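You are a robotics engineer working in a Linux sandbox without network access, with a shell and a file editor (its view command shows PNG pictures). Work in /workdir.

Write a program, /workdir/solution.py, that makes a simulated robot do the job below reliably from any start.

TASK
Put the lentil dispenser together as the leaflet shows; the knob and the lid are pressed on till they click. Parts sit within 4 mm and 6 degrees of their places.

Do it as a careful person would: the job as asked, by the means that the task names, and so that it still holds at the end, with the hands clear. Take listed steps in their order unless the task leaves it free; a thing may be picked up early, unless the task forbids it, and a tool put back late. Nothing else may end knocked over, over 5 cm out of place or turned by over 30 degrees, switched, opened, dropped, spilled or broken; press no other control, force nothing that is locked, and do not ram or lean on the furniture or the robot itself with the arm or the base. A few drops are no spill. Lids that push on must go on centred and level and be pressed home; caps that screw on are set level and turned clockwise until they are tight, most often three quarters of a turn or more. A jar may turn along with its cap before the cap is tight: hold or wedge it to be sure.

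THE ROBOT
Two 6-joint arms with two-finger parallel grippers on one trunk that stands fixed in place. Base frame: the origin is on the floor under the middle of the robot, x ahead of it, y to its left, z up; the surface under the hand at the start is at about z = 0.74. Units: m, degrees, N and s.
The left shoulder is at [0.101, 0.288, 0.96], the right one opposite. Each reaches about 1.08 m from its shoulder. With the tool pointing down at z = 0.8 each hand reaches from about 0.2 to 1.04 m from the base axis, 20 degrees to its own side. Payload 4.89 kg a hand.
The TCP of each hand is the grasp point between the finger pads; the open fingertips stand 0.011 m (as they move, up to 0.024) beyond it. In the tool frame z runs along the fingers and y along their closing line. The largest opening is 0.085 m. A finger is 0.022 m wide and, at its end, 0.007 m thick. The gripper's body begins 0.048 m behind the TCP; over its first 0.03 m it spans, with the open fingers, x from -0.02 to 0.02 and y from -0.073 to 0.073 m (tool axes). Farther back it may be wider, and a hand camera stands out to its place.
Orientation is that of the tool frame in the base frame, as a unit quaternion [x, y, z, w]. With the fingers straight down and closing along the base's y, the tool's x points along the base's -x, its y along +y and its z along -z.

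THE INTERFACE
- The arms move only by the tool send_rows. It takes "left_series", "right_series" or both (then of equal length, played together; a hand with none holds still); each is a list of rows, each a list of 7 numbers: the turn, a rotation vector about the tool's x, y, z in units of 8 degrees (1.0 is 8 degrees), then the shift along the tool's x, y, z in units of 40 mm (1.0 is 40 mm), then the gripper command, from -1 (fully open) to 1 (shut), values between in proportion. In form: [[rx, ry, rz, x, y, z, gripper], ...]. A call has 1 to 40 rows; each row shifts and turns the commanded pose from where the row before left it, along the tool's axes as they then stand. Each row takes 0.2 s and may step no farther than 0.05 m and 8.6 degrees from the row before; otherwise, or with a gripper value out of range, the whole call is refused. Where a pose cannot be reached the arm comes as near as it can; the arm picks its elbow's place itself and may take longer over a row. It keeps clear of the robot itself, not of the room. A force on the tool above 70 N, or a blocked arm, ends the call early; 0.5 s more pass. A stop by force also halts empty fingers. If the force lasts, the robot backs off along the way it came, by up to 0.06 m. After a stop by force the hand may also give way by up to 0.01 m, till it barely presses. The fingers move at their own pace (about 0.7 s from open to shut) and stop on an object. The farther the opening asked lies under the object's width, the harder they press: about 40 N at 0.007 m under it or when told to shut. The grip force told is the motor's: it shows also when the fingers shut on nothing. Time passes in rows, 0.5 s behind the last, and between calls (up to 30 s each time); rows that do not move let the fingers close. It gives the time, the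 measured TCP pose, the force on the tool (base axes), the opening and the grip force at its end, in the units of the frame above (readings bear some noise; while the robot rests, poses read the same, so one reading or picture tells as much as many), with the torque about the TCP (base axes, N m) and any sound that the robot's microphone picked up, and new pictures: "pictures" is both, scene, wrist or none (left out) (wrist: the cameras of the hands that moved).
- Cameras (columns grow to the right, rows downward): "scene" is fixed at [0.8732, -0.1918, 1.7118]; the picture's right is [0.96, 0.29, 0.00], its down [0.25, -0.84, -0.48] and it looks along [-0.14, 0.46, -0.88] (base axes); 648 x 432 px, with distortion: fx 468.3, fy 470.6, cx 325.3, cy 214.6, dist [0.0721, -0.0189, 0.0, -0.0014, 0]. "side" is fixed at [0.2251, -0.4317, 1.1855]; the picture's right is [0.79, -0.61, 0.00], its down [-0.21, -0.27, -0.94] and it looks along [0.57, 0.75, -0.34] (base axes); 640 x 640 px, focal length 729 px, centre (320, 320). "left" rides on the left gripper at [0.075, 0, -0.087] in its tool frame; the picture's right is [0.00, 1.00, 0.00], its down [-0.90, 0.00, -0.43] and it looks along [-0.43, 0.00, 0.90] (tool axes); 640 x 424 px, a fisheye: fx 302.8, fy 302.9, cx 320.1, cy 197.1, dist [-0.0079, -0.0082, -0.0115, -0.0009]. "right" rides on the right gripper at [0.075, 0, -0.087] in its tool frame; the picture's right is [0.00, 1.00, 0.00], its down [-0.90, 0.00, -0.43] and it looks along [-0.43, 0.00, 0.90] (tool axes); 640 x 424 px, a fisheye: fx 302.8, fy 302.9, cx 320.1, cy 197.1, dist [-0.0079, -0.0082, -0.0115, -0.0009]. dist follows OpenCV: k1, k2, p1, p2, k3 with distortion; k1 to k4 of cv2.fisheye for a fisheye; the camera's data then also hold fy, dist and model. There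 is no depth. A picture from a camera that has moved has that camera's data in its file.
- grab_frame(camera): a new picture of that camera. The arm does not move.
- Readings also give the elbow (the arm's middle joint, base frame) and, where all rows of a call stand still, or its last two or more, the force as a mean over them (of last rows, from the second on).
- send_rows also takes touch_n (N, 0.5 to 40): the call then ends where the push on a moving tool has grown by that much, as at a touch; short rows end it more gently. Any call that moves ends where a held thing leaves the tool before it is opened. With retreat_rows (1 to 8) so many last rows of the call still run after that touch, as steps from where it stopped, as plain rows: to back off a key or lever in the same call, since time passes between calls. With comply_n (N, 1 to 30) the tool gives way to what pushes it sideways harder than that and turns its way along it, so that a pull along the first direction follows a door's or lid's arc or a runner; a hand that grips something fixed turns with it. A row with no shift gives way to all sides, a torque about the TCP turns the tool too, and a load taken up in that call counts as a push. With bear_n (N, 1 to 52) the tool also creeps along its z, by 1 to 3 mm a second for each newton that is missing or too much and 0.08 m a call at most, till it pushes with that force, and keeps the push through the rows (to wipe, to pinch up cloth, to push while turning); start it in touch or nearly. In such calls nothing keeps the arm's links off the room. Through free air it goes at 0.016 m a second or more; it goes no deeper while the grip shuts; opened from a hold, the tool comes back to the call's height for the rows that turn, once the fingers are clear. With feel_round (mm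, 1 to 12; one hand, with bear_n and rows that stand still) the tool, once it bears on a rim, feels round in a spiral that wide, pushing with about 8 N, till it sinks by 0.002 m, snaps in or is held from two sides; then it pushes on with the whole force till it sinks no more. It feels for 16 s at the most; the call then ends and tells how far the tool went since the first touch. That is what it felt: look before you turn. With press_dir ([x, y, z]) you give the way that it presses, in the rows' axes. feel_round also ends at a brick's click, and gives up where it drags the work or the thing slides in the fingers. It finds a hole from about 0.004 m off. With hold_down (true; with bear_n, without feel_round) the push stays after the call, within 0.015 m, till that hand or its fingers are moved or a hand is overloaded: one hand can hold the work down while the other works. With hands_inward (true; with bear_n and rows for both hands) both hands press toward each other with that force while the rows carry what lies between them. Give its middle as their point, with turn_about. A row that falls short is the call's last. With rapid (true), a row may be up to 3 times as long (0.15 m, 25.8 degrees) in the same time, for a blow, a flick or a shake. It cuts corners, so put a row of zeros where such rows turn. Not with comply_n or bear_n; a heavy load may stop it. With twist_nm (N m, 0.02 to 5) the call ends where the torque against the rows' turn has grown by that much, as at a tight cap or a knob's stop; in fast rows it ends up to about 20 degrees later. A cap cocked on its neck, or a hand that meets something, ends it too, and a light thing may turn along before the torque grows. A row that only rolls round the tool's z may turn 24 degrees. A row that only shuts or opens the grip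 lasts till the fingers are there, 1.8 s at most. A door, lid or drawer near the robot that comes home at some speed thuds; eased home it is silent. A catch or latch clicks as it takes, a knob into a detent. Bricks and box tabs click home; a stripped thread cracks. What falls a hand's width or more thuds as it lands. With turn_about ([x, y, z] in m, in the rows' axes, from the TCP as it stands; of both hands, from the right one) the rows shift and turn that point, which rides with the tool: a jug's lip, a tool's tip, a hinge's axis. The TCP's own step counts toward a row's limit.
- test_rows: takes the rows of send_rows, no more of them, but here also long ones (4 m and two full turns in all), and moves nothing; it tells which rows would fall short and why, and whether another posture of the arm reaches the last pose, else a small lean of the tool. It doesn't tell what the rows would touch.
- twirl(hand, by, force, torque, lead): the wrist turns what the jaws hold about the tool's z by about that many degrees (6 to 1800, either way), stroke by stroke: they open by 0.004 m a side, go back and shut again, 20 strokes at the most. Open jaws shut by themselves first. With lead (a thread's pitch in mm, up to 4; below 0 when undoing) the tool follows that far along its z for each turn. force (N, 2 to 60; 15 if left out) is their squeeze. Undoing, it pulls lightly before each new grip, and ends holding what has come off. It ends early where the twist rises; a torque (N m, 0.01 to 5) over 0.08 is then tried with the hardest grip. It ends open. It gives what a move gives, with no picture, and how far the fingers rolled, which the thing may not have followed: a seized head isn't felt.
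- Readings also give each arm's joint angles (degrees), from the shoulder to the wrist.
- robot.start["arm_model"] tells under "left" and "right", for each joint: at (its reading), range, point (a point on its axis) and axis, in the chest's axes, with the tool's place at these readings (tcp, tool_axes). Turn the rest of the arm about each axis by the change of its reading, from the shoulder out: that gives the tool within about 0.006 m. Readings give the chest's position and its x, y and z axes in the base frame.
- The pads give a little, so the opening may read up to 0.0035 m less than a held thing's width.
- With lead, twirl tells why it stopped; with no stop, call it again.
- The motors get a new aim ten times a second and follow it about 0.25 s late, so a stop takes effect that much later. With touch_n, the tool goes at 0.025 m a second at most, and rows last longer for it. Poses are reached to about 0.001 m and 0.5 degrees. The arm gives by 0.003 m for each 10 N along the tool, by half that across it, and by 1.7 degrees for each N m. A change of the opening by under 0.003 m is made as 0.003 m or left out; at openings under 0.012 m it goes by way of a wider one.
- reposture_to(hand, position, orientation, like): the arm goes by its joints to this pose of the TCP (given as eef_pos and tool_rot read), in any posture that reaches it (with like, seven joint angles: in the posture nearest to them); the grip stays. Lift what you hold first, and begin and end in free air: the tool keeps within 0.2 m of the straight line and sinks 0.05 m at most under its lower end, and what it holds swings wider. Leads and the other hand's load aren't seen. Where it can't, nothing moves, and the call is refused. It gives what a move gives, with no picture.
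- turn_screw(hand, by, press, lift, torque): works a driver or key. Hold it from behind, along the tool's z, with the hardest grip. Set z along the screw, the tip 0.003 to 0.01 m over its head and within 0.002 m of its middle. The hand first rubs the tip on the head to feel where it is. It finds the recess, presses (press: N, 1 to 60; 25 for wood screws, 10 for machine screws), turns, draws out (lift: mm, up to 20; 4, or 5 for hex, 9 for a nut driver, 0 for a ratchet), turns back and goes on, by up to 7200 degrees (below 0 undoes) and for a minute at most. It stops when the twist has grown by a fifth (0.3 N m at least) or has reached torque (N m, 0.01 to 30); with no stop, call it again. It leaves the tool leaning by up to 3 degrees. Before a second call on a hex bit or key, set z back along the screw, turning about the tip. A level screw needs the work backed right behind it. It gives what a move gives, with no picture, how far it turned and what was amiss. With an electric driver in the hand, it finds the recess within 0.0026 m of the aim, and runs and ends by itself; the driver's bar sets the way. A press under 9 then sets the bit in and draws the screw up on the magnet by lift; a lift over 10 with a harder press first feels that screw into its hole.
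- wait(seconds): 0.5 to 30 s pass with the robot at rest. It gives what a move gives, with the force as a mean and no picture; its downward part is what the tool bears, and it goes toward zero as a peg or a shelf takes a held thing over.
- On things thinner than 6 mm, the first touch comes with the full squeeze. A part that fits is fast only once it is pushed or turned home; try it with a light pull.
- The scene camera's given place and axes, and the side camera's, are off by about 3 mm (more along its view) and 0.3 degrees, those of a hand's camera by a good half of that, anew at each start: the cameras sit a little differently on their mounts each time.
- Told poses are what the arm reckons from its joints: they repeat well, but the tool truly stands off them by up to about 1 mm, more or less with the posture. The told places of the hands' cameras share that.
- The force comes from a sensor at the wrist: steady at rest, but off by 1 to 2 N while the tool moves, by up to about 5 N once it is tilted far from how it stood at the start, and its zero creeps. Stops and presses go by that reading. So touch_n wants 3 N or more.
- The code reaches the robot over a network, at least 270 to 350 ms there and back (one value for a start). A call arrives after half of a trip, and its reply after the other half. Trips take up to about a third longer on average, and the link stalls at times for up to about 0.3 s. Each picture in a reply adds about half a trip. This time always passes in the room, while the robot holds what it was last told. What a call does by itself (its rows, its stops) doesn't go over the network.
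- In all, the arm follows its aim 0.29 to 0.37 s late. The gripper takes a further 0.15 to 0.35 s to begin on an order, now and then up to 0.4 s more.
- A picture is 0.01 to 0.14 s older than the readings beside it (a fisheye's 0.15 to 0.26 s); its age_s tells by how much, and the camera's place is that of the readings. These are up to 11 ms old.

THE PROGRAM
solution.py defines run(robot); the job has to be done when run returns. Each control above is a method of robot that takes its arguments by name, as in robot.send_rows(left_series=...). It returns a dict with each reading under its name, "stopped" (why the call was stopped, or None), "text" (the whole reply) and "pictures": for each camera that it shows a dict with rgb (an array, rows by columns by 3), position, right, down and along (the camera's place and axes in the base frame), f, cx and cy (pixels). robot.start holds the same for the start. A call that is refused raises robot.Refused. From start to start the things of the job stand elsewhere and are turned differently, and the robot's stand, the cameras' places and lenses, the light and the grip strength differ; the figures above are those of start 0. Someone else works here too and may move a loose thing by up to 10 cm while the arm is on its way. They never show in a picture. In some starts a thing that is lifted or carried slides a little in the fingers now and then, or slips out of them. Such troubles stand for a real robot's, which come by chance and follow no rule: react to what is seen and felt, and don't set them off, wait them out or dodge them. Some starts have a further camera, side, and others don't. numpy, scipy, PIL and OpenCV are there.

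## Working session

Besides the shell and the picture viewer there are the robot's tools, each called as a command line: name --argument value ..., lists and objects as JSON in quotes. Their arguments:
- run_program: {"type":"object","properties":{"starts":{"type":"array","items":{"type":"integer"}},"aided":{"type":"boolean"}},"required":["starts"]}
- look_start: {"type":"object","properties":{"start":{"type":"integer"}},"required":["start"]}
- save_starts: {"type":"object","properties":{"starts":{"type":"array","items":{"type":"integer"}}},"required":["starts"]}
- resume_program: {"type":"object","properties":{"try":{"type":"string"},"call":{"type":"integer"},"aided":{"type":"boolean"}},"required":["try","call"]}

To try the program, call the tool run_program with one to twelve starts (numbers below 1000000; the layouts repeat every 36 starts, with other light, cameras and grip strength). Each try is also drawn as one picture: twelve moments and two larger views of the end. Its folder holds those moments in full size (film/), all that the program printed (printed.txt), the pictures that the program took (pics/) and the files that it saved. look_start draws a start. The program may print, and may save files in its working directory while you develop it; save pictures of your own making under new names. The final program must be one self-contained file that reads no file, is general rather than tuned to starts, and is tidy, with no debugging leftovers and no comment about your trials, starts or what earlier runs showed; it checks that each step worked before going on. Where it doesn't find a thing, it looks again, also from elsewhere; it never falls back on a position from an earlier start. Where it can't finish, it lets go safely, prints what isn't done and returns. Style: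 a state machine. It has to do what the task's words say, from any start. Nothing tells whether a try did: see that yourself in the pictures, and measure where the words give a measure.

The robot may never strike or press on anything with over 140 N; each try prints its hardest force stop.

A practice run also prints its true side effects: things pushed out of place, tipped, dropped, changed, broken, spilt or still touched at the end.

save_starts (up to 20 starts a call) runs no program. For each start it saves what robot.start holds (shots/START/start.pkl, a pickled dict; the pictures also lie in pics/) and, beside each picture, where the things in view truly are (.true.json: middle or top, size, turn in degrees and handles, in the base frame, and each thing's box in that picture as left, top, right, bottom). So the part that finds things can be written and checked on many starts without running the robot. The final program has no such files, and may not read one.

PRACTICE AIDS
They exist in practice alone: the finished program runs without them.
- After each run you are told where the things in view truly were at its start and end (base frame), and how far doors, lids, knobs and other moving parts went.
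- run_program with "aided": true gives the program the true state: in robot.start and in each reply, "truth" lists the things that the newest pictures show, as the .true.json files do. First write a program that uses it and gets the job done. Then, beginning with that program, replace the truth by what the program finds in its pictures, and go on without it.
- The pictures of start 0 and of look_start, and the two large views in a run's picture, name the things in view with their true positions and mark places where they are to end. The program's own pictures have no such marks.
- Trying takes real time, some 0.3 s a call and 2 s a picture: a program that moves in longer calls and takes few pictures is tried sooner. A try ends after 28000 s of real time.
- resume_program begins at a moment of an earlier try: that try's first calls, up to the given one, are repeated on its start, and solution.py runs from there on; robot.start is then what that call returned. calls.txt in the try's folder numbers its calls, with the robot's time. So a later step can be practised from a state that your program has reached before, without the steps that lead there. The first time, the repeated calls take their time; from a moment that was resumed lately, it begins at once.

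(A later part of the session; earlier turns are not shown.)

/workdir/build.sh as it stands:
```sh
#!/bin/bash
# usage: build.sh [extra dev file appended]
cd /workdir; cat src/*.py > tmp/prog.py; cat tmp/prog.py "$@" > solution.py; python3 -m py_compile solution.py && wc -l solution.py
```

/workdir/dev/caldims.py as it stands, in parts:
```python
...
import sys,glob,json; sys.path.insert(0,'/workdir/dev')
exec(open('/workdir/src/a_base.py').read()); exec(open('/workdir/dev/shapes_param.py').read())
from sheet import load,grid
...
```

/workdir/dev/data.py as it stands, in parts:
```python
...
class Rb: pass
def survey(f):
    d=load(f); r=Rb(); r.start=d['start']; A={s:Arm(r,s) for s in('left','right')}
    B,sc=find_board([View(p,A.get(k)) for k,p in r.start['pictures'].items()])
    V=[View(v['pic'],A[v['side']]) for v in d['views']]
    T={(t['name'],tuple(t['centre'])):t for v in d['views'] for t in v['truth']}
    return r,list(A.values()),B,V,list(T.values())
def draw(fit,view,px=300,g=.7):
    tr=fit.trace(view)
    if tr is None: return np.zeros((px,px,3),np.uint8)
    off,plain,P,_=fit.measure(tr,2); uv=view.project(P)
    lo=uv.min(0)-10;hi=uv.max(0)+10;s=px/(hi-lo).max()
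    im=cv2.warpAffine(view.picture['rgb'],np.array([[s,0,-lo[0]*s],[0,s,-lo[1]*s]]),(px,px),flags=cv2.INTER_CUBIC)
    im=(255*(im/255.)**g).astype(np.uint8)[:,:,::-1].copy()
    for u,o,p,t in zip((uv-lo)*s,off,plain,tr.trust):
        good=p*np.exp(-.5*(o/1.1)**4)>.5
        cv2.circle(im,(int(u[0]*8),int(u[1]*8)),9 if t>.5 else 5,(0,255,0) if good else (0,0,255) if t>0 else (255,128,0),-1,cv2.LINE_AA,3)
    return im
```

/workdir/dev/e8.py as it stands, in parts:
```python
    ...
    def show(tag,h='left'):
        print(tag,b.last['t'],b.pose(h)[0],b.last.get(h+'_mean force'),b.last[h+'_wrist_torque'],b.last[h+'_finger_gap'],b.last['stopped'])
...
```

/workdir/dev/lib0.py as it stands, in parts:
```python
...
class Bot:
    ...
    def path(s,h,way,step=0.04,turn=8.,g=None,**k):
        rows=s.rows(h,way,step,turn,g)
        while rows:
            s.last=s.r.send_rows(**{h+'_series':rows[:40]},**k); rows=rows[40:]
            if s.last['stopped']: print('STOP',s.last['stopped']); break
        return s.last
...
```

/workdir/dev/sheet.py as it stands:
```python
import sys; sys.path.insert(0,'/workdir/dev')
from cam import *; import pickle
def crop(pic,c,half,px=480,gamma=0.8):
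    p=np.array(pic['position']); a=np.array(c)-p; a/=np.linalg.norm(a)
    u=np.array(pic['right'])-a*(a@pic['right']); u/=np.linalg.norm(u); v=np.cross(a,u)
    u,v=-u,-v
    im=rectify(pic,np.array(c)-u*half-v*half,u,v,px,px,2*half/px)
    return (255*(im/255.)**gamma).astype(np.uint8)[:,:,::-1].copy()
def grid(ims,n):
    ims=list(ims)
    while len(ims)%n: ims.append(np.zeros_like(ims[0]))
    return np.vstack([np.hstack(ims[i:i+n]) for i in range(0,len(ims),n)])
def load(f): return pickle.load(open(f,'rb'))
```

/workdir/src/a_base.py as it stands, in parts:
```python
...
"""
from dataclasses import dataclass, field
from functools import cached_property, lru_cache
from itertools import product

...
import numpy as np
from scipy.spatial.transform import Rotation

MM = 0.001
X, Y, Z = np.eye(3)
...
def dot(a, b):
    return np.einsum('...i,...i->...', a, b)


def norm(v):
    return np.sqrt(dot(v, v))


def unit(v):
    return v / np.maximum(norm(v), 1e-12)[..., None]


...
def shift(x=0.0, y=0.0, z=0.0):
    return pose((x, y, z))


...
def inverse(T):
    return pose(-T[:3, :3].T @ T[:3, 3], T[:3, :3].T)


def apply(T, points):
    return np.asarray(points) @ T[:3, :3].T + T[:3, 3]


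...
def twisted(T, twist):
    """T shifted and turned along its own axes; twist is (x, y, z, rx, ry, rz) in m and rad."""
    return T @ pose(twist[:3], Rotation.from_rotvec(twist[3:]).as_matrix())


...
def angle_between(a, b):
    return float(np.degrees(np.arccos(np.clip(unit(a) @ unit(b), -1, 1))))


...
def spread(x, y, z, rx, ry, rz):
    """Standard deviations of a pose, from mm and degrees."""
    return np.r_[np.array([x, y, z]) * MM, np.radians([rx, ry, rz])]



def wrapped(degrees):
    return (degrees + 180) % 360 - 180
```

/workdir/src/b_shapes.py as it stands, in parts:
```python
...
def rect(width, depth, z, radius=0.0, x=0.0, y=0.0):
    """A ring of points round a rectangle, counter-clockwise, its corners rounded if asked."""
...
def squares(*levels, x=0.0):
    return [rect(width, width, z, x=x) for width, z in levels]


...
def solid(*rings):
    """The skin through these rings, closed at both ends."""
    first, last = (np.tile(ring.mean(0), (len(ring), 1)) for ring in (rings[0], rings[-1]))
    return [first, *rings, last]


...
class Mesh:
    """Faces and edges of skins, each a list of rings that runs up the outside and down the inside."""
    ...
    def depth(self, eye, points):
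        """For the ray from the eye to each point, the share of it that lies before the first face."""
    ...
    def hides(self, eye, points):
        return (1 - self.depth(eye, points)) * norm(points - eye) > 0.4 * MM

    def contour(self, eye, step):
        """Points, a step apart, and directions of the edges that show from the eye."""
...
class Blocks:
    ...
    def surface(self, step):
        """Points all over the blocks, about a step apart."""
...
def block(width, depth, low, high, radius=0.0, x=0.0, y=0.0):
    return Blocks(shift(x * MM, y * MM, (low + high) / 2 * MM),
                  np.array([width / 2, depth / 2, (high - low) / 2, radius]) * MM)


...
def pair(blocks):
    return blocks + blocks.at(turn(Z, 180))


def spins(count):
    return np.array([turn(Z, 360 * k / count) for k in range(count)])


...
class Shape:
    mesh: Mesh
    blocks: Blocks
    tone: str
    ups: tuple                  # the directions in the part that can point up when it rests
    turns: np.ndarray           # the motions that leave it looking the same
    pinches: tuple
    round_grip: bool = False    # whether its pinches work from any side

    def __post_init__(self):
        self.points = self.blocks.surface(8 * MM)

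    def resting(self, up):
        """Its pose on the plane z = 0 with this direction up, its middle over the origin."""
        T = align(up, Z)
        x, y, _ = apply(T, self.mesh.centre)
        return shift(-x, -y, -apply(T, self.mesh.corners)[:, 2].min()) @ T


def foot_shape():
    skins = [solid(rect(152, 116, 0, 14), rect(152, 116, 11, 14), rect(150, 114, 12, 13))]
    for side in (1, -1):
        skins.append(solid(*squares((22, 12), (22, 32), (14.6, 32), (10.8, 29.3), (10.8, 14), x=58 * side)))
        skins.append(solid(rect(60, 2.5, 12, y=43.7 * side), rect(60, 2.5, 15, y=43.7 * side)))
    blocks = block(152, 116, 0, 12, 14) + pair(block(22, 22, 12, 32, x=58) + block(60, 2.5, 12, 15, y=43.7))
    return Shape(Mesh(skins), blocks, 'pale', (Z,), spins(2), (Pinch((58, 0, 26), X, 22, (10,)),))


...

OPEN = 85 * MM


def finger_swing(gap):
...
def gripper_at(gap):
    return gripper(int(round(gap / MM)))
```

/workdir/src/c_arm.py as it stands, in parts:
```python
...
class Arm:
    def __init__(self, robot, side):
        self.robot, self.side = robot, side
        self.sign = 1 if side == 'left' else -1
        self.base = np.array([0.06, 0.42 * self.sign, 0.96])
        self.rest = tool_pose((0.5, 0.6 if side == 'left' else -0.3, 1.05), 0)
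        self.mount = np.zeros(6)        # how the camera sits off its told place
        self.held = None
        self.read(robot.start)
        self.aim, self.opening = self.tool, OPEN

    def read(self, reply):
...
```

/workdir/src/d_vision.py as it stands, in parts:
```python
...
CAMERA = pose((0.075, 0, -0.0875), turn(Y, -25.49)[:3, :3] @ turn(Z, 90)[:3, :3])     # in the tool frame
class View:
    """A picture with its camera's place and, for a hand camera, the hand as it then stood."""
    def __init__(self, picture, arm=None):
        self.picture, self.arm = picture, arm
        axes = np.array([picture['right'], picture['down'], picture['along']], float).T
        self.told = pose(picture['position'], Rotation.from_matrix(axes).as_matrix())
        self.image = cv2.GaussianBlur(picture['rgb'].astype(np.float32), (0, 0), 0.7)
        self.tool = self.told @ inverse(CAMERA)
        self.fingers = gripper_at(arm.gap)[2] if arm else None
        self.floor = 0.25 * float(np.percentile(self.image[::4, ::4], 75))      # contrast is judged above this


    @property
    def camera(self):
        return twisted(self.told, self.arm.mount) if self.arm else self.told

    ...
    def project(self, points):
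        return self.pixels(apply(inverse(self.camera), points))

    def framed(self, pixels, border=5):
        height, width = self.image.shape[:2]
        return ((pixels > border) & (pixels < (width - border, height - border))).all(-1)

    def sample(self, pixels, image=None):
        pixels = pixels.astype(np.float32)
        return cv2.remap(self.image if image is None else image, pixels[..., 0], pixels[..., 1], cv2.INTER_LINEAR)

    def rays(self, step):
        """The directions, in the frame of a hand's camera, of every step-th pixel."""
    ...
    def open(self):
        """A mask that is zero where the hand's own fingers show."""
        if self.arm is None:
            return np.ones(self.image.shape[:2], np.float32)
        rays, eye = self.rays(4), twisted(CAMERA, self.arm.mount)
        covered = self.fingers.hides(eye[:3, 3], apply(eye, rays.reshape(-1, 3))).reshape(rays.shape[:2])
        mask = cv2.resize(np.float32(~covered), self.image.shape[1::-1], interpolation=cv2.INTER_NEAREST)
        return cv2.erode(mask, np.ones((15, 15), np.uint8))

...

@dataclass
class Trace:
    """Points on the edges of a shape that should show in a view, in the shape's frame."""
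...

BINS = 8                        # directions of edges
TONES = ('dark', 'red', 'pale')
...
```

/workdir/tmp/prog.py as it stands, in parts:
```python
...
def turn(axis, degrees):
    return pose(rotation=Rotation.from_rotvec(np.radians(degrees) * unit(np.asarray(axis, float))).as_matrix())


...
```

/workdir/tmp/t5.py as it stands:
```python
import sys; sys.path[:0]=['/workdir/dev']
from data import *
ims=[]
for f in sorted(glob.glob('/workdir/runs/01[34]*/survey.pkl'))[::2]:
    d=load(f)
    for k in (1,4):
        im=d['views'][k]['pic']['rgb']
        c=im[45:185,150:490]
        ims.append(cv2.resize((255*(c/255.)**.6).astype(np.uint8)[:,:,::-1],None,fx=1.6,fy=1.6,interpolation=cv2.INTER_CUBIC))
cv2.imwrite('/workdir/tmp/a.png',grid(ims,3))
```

View /workdir/tmp/a.png

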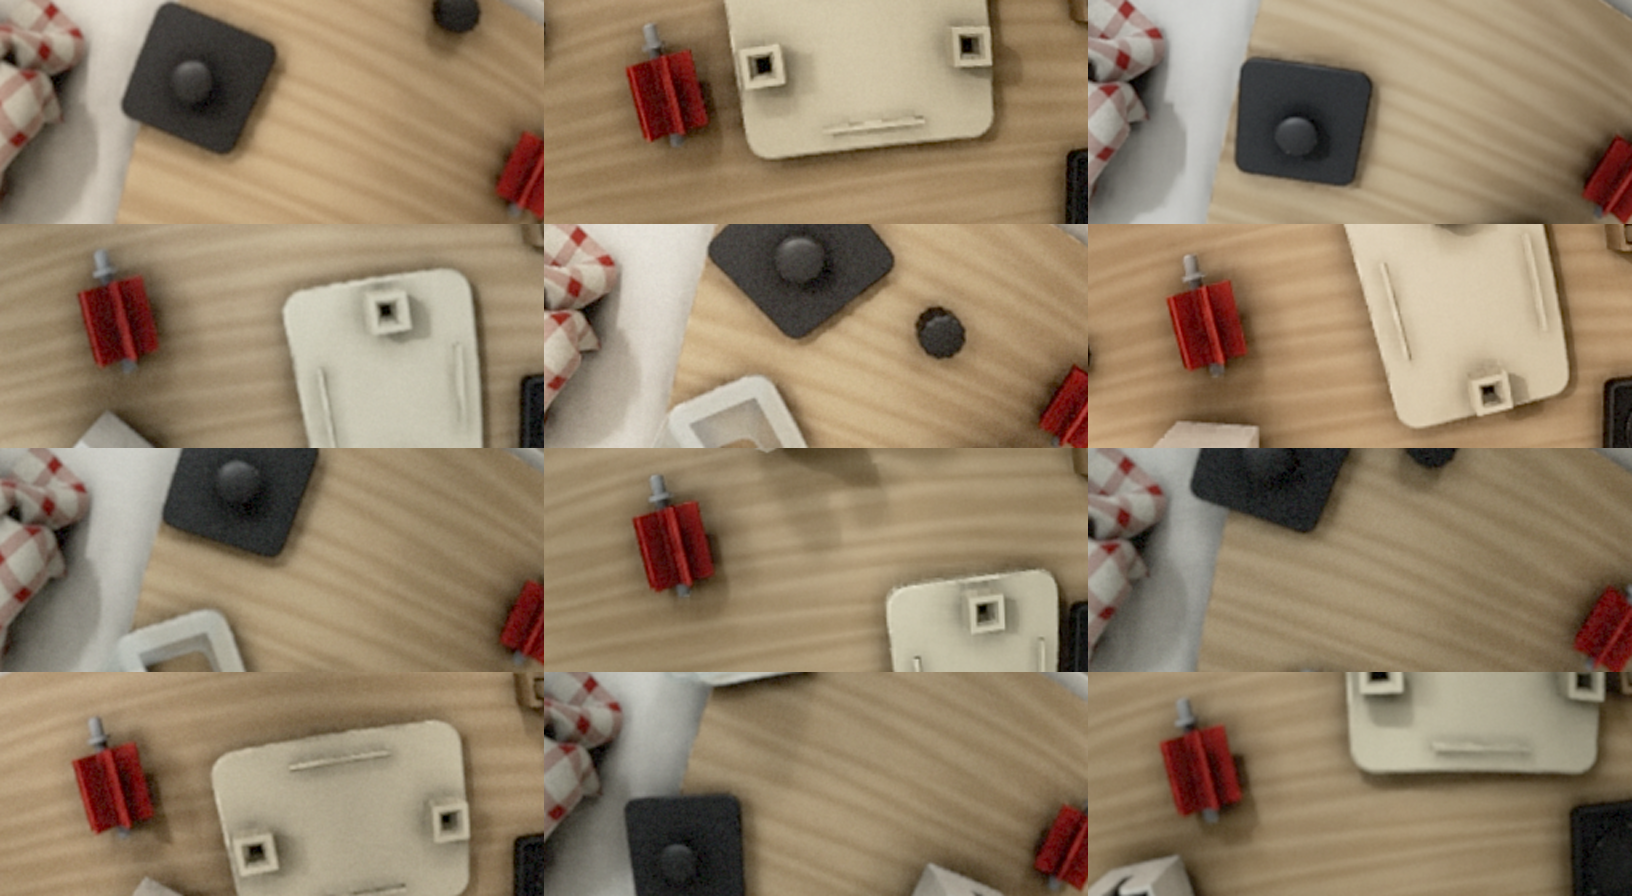

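```bash
cd /workdir && sed -i 's/im\[45:185,150:490\]/im[215:385,150:490]/' tmp/t5.py && python3 tmp/t5.py
```

```text
(no output)
```

View /workdir/tmp/a.png

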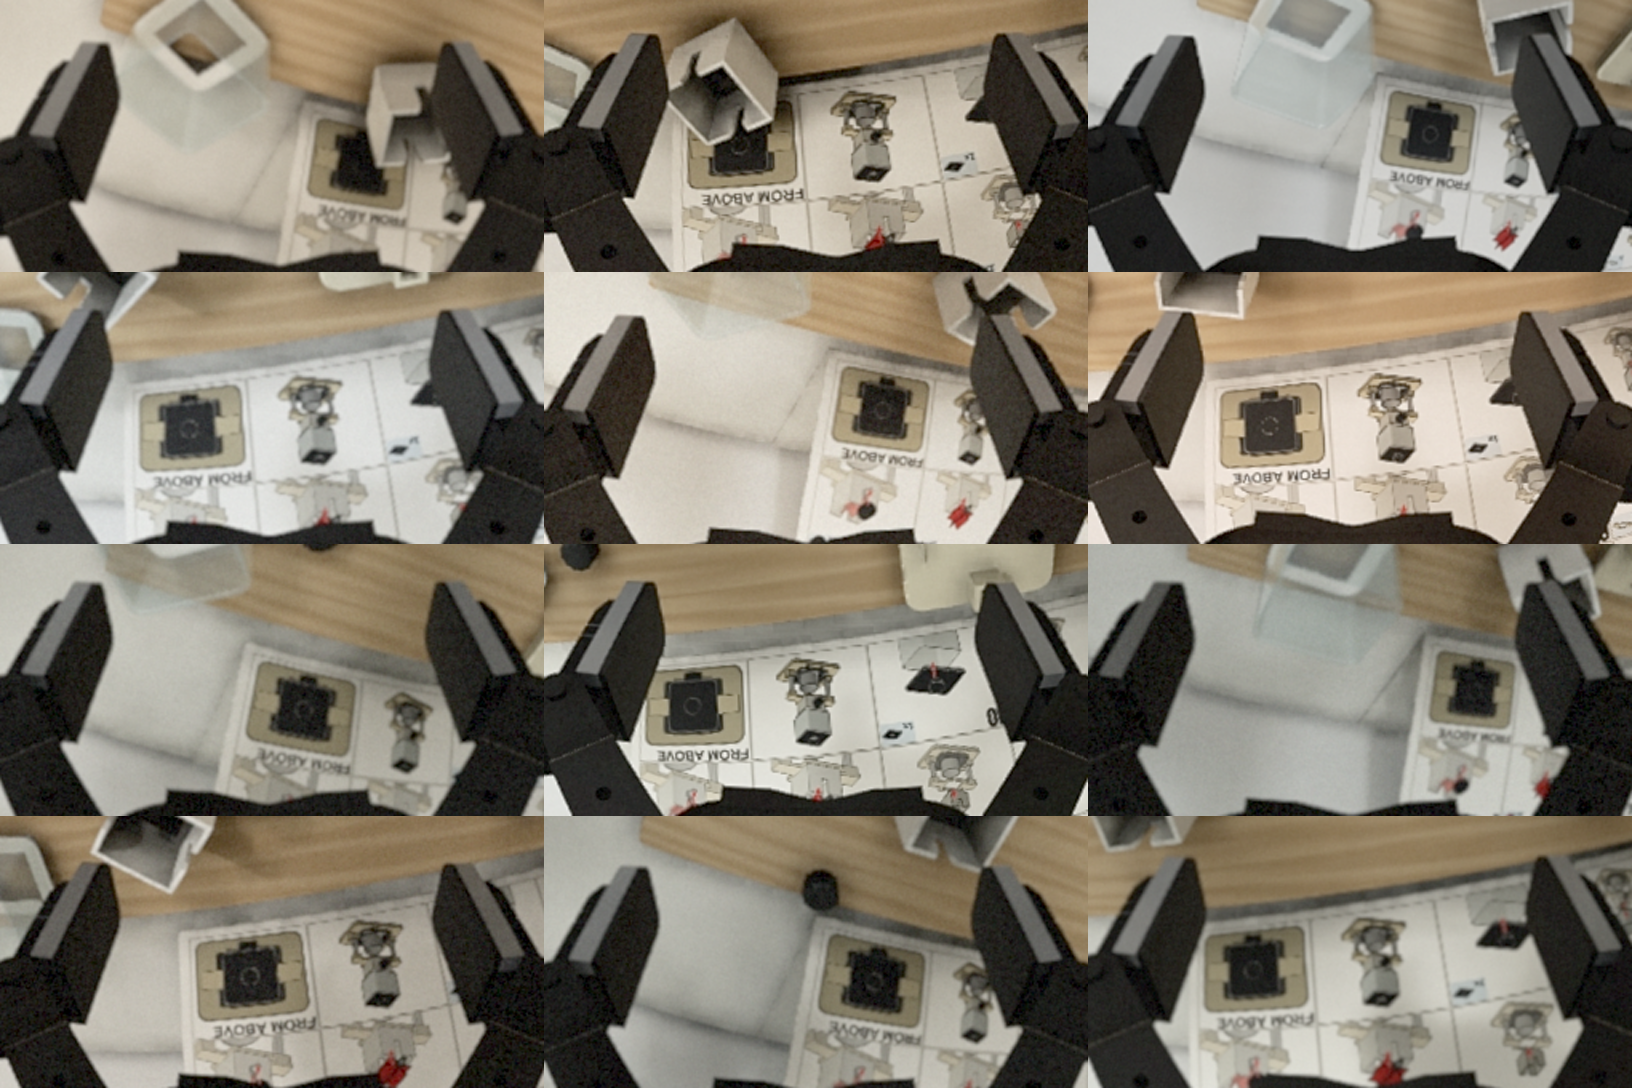

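```bash
cd /workdir && cp -r src tmp/src_v1 && python3 - <<'E'
import re
s=open('src/d_vision.py').read()
a=s.index('@dataclass\nclass Trace:'); b=s.index("BINS = 8")
new='''@dataclass(eq=False)
class Thing:
    name: str
    shape: Shape
    pose: np.ndarray = None     # None while it is not known where it is
    seated: bool = False

    def at(self, T):
        return Thing(self.name, self.shape, T)

    @property
    def centre(self):
        return apply(self.pose, self.shape.mesh.centre)

    @property
    def blocks(self):
        return self.shape.blocks.at(self.pose)


@dataclass
class Trace:
    """Points on the edges of a thing that should show in a view, in the thing's frame."""
    thing: Thing
    view: View
    points: np.ndarray
    directions: np.ndarray
    inward: np.ndarray          # +1 or -1 on the outline, by the side that the thing is on; else 0
    trust: np.ndarray           # how surely an edge shows there


GUESSES = np.vstack([np.zeros(6), 3.4 * qmc.Halton(6, scramble=False).random(61)[1:] - 1.7])


class Fit:
    """The motion that pulls some things, as one body, onto the edges that some views show.

    slop is how far they may be off, along and about the axes of frame; others are the things that may hide them.
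    """

    def __init__(self, things, slop, views, others=(), frame=None):
        self.things, self.slop, self.views, self.others = things, slop, views, others
        self.frame = pose(things[0].centre) if frame is None else frame
        self.twist = np.zeros(6)
        self.retrace()

    @property
    def motion(self):
        return twisted(self.frame, self.twist) @ inverse(self.frame)

    @property
    def pose(self):
        return self.motion @ self.things[0].pose

    def retrace(self):
        self.traces = [trace for trace in starmap(self.trace, product(self.things, self.views)) if trace]

    def trace(self, thing, view):
        T, mesh, eye = self.motion @ thing.pose, thing.shape.mesh, view.camera[:3, 3]
        own_eye = apply(inverse(T), eye)
        pixel = norm(own_eye - mesh.centre) / view.picture['f']
        if not view.framed(view.project(apply(T, mesh.corners))).any():
            return None
        points, directions = mesh.contour(own_eye, max(3 * pixel, mesh.radius / 25))
        across = np.cross(unit(points - own_eye), directions)
        world = apply(T, points)
        shown = (norm(across) > 0.3) & view.framed(view.project(world), 8)
        covers = [(other.shape.mesh, self.motion @ other.pose) for other in self.things if other is not thing]
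        for cover, place in covers + [(other.shape.mesh, other.pose) for other in self.others] + view.hands:
            to_cover, to_own = apply(place, cover.centre) - eye, apply(T, mesh.centre) - eye
            apart = np.radians(angle_between(to_cover, to_own))
            if apart < 1.2 * (cover.radius / norm(to_cover) + mesh.radius / norm(to_own)):
                shown[shown] = ~cover.hides(apply(inverse(place), eye), apply(inverse(place), world[shown]))
        if shown.sum() < 12:
            return None
        points, across = points[shown], unit(across[shown])
        sides = [mesh.depth(own_eye, points + side * 1.5 * pixel * across) < 9 for side in (1, -1)]
        inward = sides[0].astype(int) - sides[1]
        trust = np.where(inward != 0, 1.0, (sides[0] & sides[1]) * (0.0 if thing.shape.tone == 'dark' else 0.4))
        return Trace(thing, view, points, directions[shown], inward, trust)

    def measure(self, trace, radius):
        """How far off, in pixels, the nearest fitting edge lies at each point, and how plain it is.

        Also gives the points, and how many pixels each goes across its edge for a shift along x, y and z.
        """
        view, T = trace.view, self.motion @ trace.thing.pose
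        points, along, camera = apply(T, trace.points), trace.directions @ T[:3, :3].T, view.camera
        across = unit(np.cross(points - camera[:3, 3], along))
        pixels, ahead, aside = view.project(np.stack([points, points + 1e-5 * along, points + 1e-5 * across]))
        tangent = unit(ahead - pixels)
        normal = tangent[:, ::-1] * (1, -1)
        gain = dot(aside - pixels, normal) / 1e-5
        normal *= np.sign(gain)[:, None]
        steps = 0.5 * np.arange(-int(2 * radius) - 3, int(2 * radius) + 4)
        comb = pixels[:, None] + steps[:, None] * normal[:, None]
        strands = [view.sample(comb + k * tangent[:, None]) for k in (-1.5, 0, 1.5)]
        profile = sum(strands) / 3
        rise = (profile[:, 4:] - profile[:, :-4])
        level = profile[:, 2:-2].mean(2) + view.floor
        strength = norm(rise) / level
        lengthwise = norm(strands[2] - strands[0])[:, 2:-2] / level
        if trace.thing.shape.tone == 'dark':
            strength = strength * (rise.sum(2) * trace.inward[:, None] <= 0)
        before, here, after = strength[:, :-2], strength[:, 1:-1], strength[:, 2:]
        plain = np.clip((here - 0.8 * lengthwise[:, 1:-1]) / 0.16, 0, 1.5) * ((here >= before) & (here > after))
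        at = np.arange(len(points)), (plain * np.exp(-1.2 * (steps[3:-3] / radius) ** 2)).argmax(1)
        peak = 0.5 * (before - after)[at] / np.minimum((before - 2 * here + after)[at], -1e-6)
        offset = steps[3:-3][at[1]] + 0.5 * np.clip(peak, -0.5, 0.5)
        return offset, np.minimum(plain[at], 1), points, across * np.abs(gain)[:, None]

    def refine(self, radii):
        """A step of weighted least squares for each radius, in pixels, within which edges are looked for."""
        for radius in radii:
            frame = twisted(self.frame, self.twist)
            matrix, pull = np.diag(self.slop ** -2), -self.twist / self.slop ** 2
            for trace in self.traces:
                offset, plain, points, gain = self.measure(trace, radius)
                weight = 0.5 * np.sqrt(plain * (0.15 + trace.trust)) / (1 + (offset / (0.3 * radius + 0.2)) ** 2)
                rows = np.c_[gain @ frame[:3, :3], np.cross(points - frame[:3, 3], gain) @ frame[:3, :3]]
                rows = rows * weight[:, None]
                matrix, pull = matrix + rows.T @ rows, pull + rows.T @ (offset * weight)
            self.twist = self.twist + np.linalg.solve(matrix, pull)

    def settle(self, tries=1):
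        """Refines so many guesses from within the slop, and goes on with the best."""
        results = []
        for guess in GUESSES[:tries]:
            self.twist = guess * self.slop
            self.refine((6, 4, 3, 2.5, 2))
            results.append((self.score() - 0.002 * norm(self.twist / self.slop) ** 2, self.twist))
        self.twist = max(results, key=lambda result: result[0])[1]
        self.retrace()
        self.refine((3, 2, 2, 1.5))
        return self

    def score(self):
        """The share of the edges in sight that the pictures bear out."""
        found, expected = 0.0, 6.0
        for trace in self.traces:
            offset, plain, _, _ = self.measure(trace, 2)
            found += trace.trust @ (plain * np.exp(-0.5 * (offset / 1.1) ** 4))
            expected += trace.trust.sum()
        return found / expected


def aim_camera(arm, views):
    """Finds how the camera sits on its mount from the open finger pads in its pictures; tells how well that fits."""
    arm.mount, own = np.zeros(3), [copy(view) for view in views]
    for view in own:
        view.told, view.hands = CAMERA, []
    fit = Fit([Thing('pads', PADS, np.eye(4))], spread(1.6, 1.6, 2.4, 0.01, 0.01, 0.01), own).settle(24)
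    arm.mount = -fit.twist[:3] @ CAMERA[:3, :3]
    return fit


'''
s=s[:a]+new+s[b:]
s=s.replace('''        self.fingers = gripper_at(arm.gap)[2] if arm else None
''','''        self.hands = [(gripper_at(arm.gap)[2], self.tool)] if arm else []
''').replace('''judged above this


    @property''','''judged above this

    @property''').replace("return twisted(self.told, self.arm.mount) if self.arm else self.told","return self.told @ shift(*self.arm.mount) if self.arm else self.told")
s=s.replace('''        rays, eye = self.rays(4), twisted(CAMERA, self.arm.mount)
        covered = self.fingers.hides(''','''        rays, eye = self.rays(4), CAMERA @ shift(*self.arm.mount)
        covered = self.hands[0][0].hides(''')
open('src/d_vision.py','w').write(s)
s=open('src/a_base.py').read()
s=s.replace("from dataclasses import dataclass, field","from copy import copy\nfrom dataclasses import dataclass, field").replace("import product","import product, starmap").replace("import Rotation\n","import Rotation\nfrom scipy.stats import qmc\n").replace("\n\n\n\ndef wrapped","\n\n\ndef wrapped")
open('src/a_base.py','w').write(s)
s=open('src/c_arm.py').read()
s=s.replace("self.mount = np.zeros(6) ","self.mount = np.zeros(3) ")
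open('src/c_arm.py','w').write(s)
s=open('src/b_shapes.py').read()
s=s.replace('''    ups: tuple                  # the directions in the part that can point up when it rests
    turns: np.ndarray           # the motions that leave it looking the same
    pinches: tuple
    round_grip: bool = False    # whether its pinches work from any side

    def __post_init__(self):
        self.points = self.blocks.surface(8 * MM)
''','''    ups: tuple = (Z,)           # the directions in the part that can point up when it rests
    turns: np.ndarray = field(default_factory=lambda: spins(1))     # the motions that leave it looking the same
    pinches: tuple = ()
    round_grip: bool = False    # whether its pinches work from any side

    @cached_property
    def points(self):
        return self.blocks.surface(8 * MM)
''')
s=s.replace('''OPEN = 85 * MM
''','''OPEN = 85 * MM
PADS = Shape(Mesh([solid(*(rect(21, 7.1, z, y=46.25 * side) for z in (-27.2, 9.5))) for side in (1, -1)]), None, 'dark')
''')
s=s.replace('''    skins = [solid(rect(152, 116, 0, 14), rect(152, 116, 11, 14), rect(150, 114, 12, 13))]
    for side in (1, -1):
        skins.append(solid(*squares((22, 12), (22, 32), (14.6, 32), (10.8, 29.3), (10.8, 14), x=58 * side)))
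        skins.append(solid(rect(60, 2.5, 12, y=43.7 * side), rect(60, 2.5, 15, y=43.7 * side)))
    blocks = block(152, 116, 0, 12, 14) + pair(block(22, 22, 12, 32, x=58) + block(60, 2.5, 12, 15, y=43.7))
''','''    skins = [solid(rect(152, 116, 0, 14), rect(152, 116, 13.5, 14))]
    for side in (1, -1):
        skins.append(solid(*squares((22, 13.5), (22, 32), (14.6, 32), (10.8, 29.3), (10.8, 14), x=58 * side)))
        skins.append(solid(rect(60, 2.5, 13.5, y=43.7 * side), rect(60, 2.5, 17.5, y=43.7 * side)))
    blocks = block(152, 116, 0, 14, 14) + pair(block(22, 22, 14, 32, x=58) + block(60, 2.5, 14, 17.5, y=43.7))
''')
open('src/b_shapes.py','w').write(s)
s=open('dev/data.py').read()
s=s.replace("tr=fit.trace(view)","tr=fit.trace(fit.things[k],view)").replace("def draw(fit,view,px=300,g=.7)","def draw(fit,view,px=300,g=.7,k=0)")
open('dev/data.py','w').write(s)
E
./build.sh; cat > tmp/t5.py <<'E'
import sys; sys.path[:0]=['/workdir/dev']
from data import *
ims=[];M=[]
for f in sorted(glob.glob('/workdir/runs/01[34]*/survey.pkl')):
    r,A,B,V,T=survey(f)
    for a in A:
        vs=[v for v in V if v.arm is a]
        t=time.time(); fit=aim_camera(a,vs[:3]); t=time.time()-t; m=fit.twist[:3]*1e3; a.mount=np.zeros(3); sc=fit.score(); ims.append(draw(fit,fit.views[0],530)[:150])
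        single=np.array([aim_camera(a,[v]).twist[:3]*1e3 for v in vs[:3]+[View(r.start['pictures'][a.side],a)]])
        print(f[14:26],a.side,m.round(2),round(sc,2),np.abs(single-m).max(0).round(2),round(t,1)); M.append(m)
for s in range(36):
    if s in (0,15,17,26): continue
    r=Rb(); r.start=load(f'/workdir/shots/{s}/start.pkl')
    for side in('left','right'):
        a=Arm(r,side); M.append(aim_camera(a,[View(r.start['pictures'][side],a)]).twist[:3]*1e3)
M=np.array(M);print(M.mean(0),np.median(M,0),M.std(0),np.abs(M).max(0))
cv2.imwrite('/workdir/tmp/a.png',grid(ims[:12],3))
E
python3 tmp/t5.py
```

```text
970 solution.py
013_start0/s left [1.79 2.72 1.51] 0.45 [0.28 0.05 0.08] 0.3
013_start0/s right [-0.5   0.85  1.66] 0.39 [0.29 0.25 0.42] 0.2
013_start15/ left [ 1.08 -0.56  1.68] 0.4 [0.24 0.04 0.05] 0.3
013_start15/ right [ 1.3  -0.09 -0.04] 0.45 [0.22 0.08 0.14] 0.3
013_start17/ left [ 1.42 -0.59  0.58] 0.43 [0.25 0.06 0.13] 0.3
013_start17/ right [-0.59 -0.65  1.8 ] 0.32 [0.21 0.04 2.21] 0.3
013_start26/ left [ 1.2  -0.26 -0.63] 0.45 [0.22 0.07 0.13] 0.3
013_start26/ right [-1.36 -0.23  3.47] 0.41 [0.11 0.11 0.24] 0.3
014_start40/ left [-1.44 -1.15  4.  ] 0.41 [0.13 0.06 2.92] 0.3
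014_start40/ right [-0.45 -1.13  0.16] 0.44 [0.1  0.05 0.1 ] 0.3
014_start44/ left [ 2.08  1.66 -5.54] 0.46 [4.71 2.32 3.79] 0.3
014_start44/ right [-1.07 -1.12  2.2 ] 0.44 [0.17 0.04 0.21] 0.3
014_start48/ left [-0.46  0.84  2.87] 0.43 [0.17 0.08 0.22] 0.3
014_start48/ right [ 0.4  -1.05  1.94] 0.42 [0.14 0.12 0.24] 0.3
014_start56/ left [-1.2  -1.01  0.06] 0.45 [0.14 0.06 0.07] 0.3
014_start56/ right [ 2.18 -0.49  2.02] 0.4 [0.19 0.13 0.34] 0.3
014_start57/ left [-1.31  0.96  0.54] 0.43 [0.21 0.05 0.1 ] 0.3
014_start57/ right [ 2.31 -1.65 -0.95] 0.45 [0.27 0.03 0.26] 0.3
014_start60/ left [-0.72  0.02 -1.58] 0.46 [0.17 0.04 1.15] 0.3
014_start60/ right [-0.91  0.37  2.31] 0.44 [0.07 0.07 0.22] 0.3
014_start65/ left [ 1.65  1.42 -0.89] 0.42 [4.89 2.46 4.31] 0.3
014_start65/ right [-2.21 -0.45  0.39] 0.42 [0.18 0.1  0.21] 0.3
014_start71/ left [-0.47  0.19  1.2 ] 0.45 [0.33 0.1  0.09] 0.3
014_start71/ right [ 2.49  0.12 -2.  ] 0.44 [0.34 0.06 0.43] 0.3
[ 0.17706074 -0.26302132  1.0055675 ] [ 0.2500625  -0.21816157  0.88548942] [1.23103315 1.02288272 1.63757424] [2.62976664 3.12457155 5.54170239]
```

View /workdir/tmp/a.png

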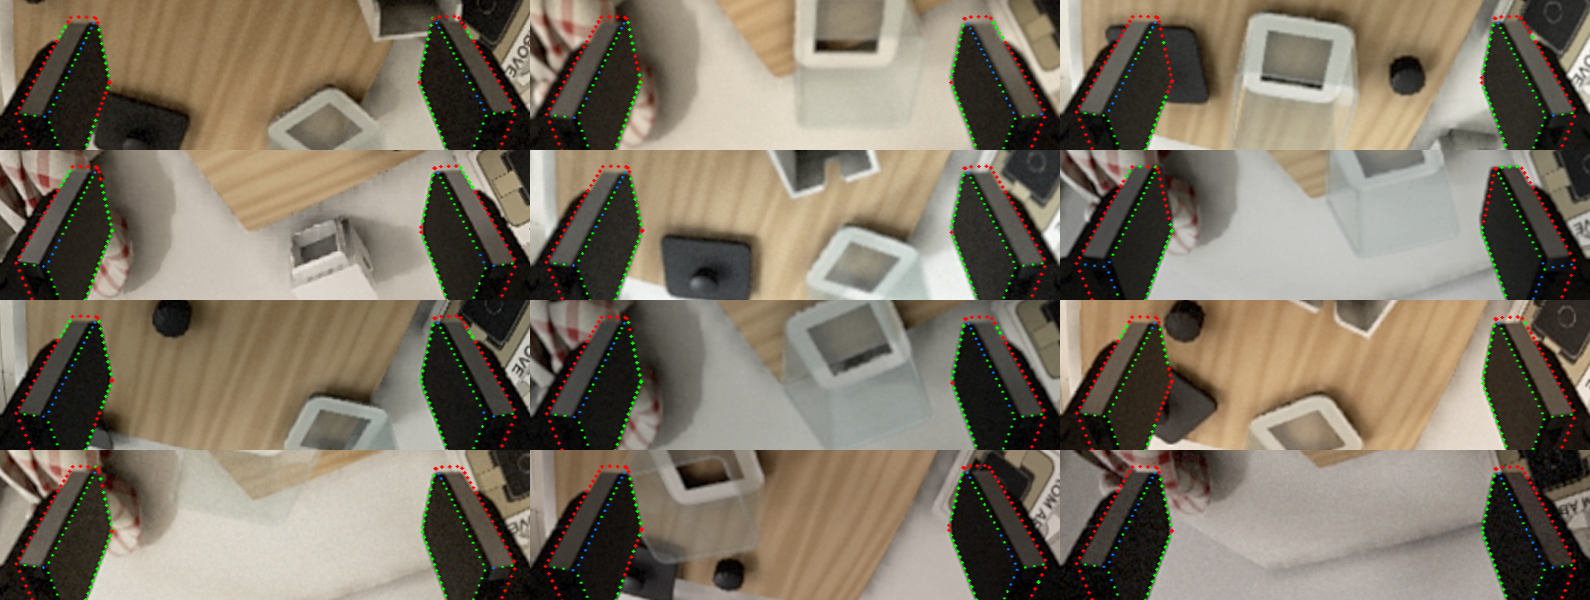

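```bash
cd /workdir && cat > tmp/t6.py <<'E'
import sys; sys.path[:0]=['/workdir/dev']
from data import *
ims=[]
for f in ['014_start48','014_start71']:
    r,A,B,V,T=survey(f'runs/{f}/survey.pkl')
    a=A[0]; vs=[v for v in V if v.arm is a]
    im=np.median([v.picture['rgb'] for v in vs],axis=0)
    for x0 in (150,400):
        c=im[225:345,x0:x0+90]
        ims.append(cv2.resize((255*(c/255.)**.45).astype(np.uint8)[:,:,::-1],None,fx=5,fy=5,interpolation=cv2.INTER_CUBIC))
cv2.imwrite('/workdir/tmp/a.png',grid(ims,4))
E
python3 tmp/t6.py
```

```text
(no output)
```

View /workdir/tmp/a.png

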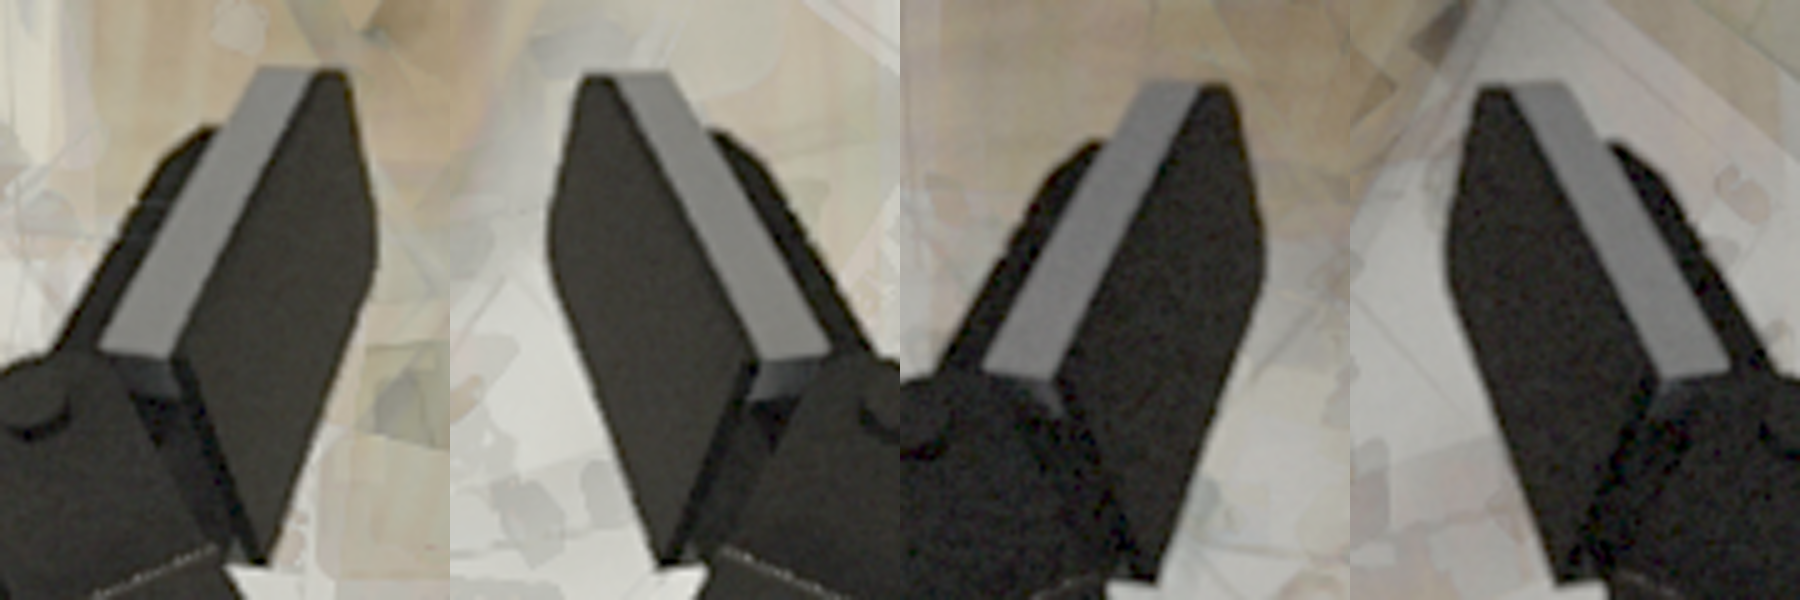

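```bash
cd /workdir && cat > dev/bundle.py <<'E'
"""generic: refit the dims of a parametric mesh to many Fits (each one thing, own pose prior)."""
from data import *
from types import SimpleNamespace as NS
def bundle(fits,make,dims,fixed=(),radii=(3,3,2.5,2,2,1.5,1.5),sig=1.0):
    D0=dict(dims); dims=dict(dims); free=[k for k in dims if k not in fixed]
    for R in radii:
        mesh=make(NS(**dims)); ms=[make(NS(**{**dims,k:dims[k]+.001})) for k in free]
        H=np.eye(len(free))/sig**2; b=-np.array([dims[k]-D0[k] for k in free])/sig**2; keep=[]
        E=mesh.edges; Ld=E[:,1]-E[:,0]
        for f in fits:
            f.things[0].shape=Shape(mesh,None,f.things[0].shape.tone); f.retrace(); F=twisted(f.frame,f.twist)
            A=np.diag(f.slop**-2); a=-f.twist/f.slop**2; C=np.zeros((6,len(free)))
            for tr in f.traces:
                off,plain,P,gain=f.measure(tr,R); w=.5*np.sqrt(plain*(.15+tr.trust))/(1+(off/(.3*R+.2))**2)
                rows=np.c_[gain@F[:3,:3],np.cross(P-F[:3,3],gain)@F[:3,:3]]*w[:,None]
                t=np.clip(dot(tr.points[:,None]-E[:,0],Ld)/dot(Ld,Ld),0,1); k=norm(E[:,0]+t[...,None]*Ld-tr.points[:,None]).argmin(1); t=t[np.arange(len(k)),k][:,None]
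                g=gain@f.pose[:3,:3]
                D=np.array([dot(g,(m.edges[k,0]-E[k,0])*(1-t)+(m.edges[k,1]-E[k,1])*t)/.001 if len(m.edges)==len(E) else 0*off for m in ms]).T*w[:,None]
                A=A+rows.T@rows; a=a+rows.T@(off*w); C+=rows.T@D; H+=D.T@D; b+=D.T@(off*w)
            Ai=np.linalg.inv(A); H-=C.T@Ai@C; b-=C.T@Ai@a; keep.append((f,Ai,a,C))
        d=np.linalg.solve(H,b)
        for f,Ai,a,C in keep: f.twist=f.twist+Ai@(a-C@d)
        for k,v in zip(free,d): dims[k]+=v
    sd=np.sqrt(np.diag(np.linalg.inv(H)))
    print(' '.join(f'{k}={dims[k]:.1f}'+('?' if s>.25 else '') for k,s in zip(free,sd)),'| scores',np.percentile([f.score() for f in fits],[0,10,50,100]).round(2))
    return dims
E
cat > tmp/t5.py <<'E'
import sys; sys.path[:0]=['/workdir/dev']
from bundle import *
import prog
def make(p):
    def layer(w,e,b,r,y0,y1):
        def ring(y):
            R=rect(w,e-b+20,y,r,y=(e+b-20)/2); R[:,1]=np.maximum(R[:,1],b); R[10:15,0]=-w/2; R[15:,0]=w/2
            return R[list(range(11))+[19]]
        return [[apply(T@turn(X,90),q) for q in solid(ring(y0),ring(y1))] for T in spins(2)]
    return Mesh(layer(p.w,p.e,p.b,p.r,p.i,p.m)+layer(p.w,p.e,p.b,p.r,p.m+.01,p.o))
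D=dict(w=21.5,e=10,b=-27.2,r=3,i=42.55,m=44.2,o=49.8)
for rep in range(3):
    prog.PADS=Shape(make(NS(**D)),None,'steel'); fits=[]
    for f in sorted(glob.glob('/workdir/runs/01[34]*/survey.pkl')):
        r,A,B,V,T=survey(f)
        for a in A: fits.append(aim_camera(a,[v for v in V if v.arm is a][:3])); a.mount=np.zeros(3)
    for s in range(36):
        if s in (0,15,17,26): continue
        r=Rb(); r.start=load(f'/workdir/shots/{s}/start.pkl')
        for side in('left','right'):
            a=Arm(r,side); fits.append(aim_camera(a,[View(r.start['pictures'][side],a)])); a.mount=np.zeros(3)
    D=bundle(fits,make,D,())
    M=np.array([f.twist[:3] for f in fits])*1e3;print(M.mean(0).round(2),M.std(0).round(2),np.abs(M).max(0).round(2))
print(D)
fits.sort(key=lambda f:f.score())
cv2.imwrite('/workdir/tmp/a.png',grid([draw(f,f.views[0],800)[:230] for f in fits[:4]+fits[-2:]],2))
E
python3 tmp/t5.py
```

```text
w=21.0 e=10.6? b=-26.1? r=4.1 i=42.8 m=44.2 o=49.8 | scores [0.44 0.67 0.7  0.77]
[ 0.1  -0.29  0.11] [1.3  0.98 1.63] [2.91 3.11 3.43]
w=21.0 e=10.8? b=-26.0? r=4.1 i=42.8 m=44.2 o=49.8 | scores [0.65 0.66 0.7  0.77]
[ 0.07 -0.26  0.02] [1.29 1.   1.82] [2.91 3.14 6.71]
w=21.0 e=10.8? b=-26.0? r=4.1 i=42.8 m=44.2 o=49.8 | scores [0.65 0.66 0.7  0.77]
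[ 0.06 -0.26  0.  ] [1.29 1.   1.82] [2.93 3.14 6.73]
{'w': np.float64(21.01053812721644), 'e': np.float64(10.824691052690609), 'b': np.float64(-25.959885425727208), 'r': np.float64(4.113950671890378), 'i': np.float64(42.80734013037349), 'm': np.float64(44.20976883586484), 'o': np.float64(49.841028062264385)}
```

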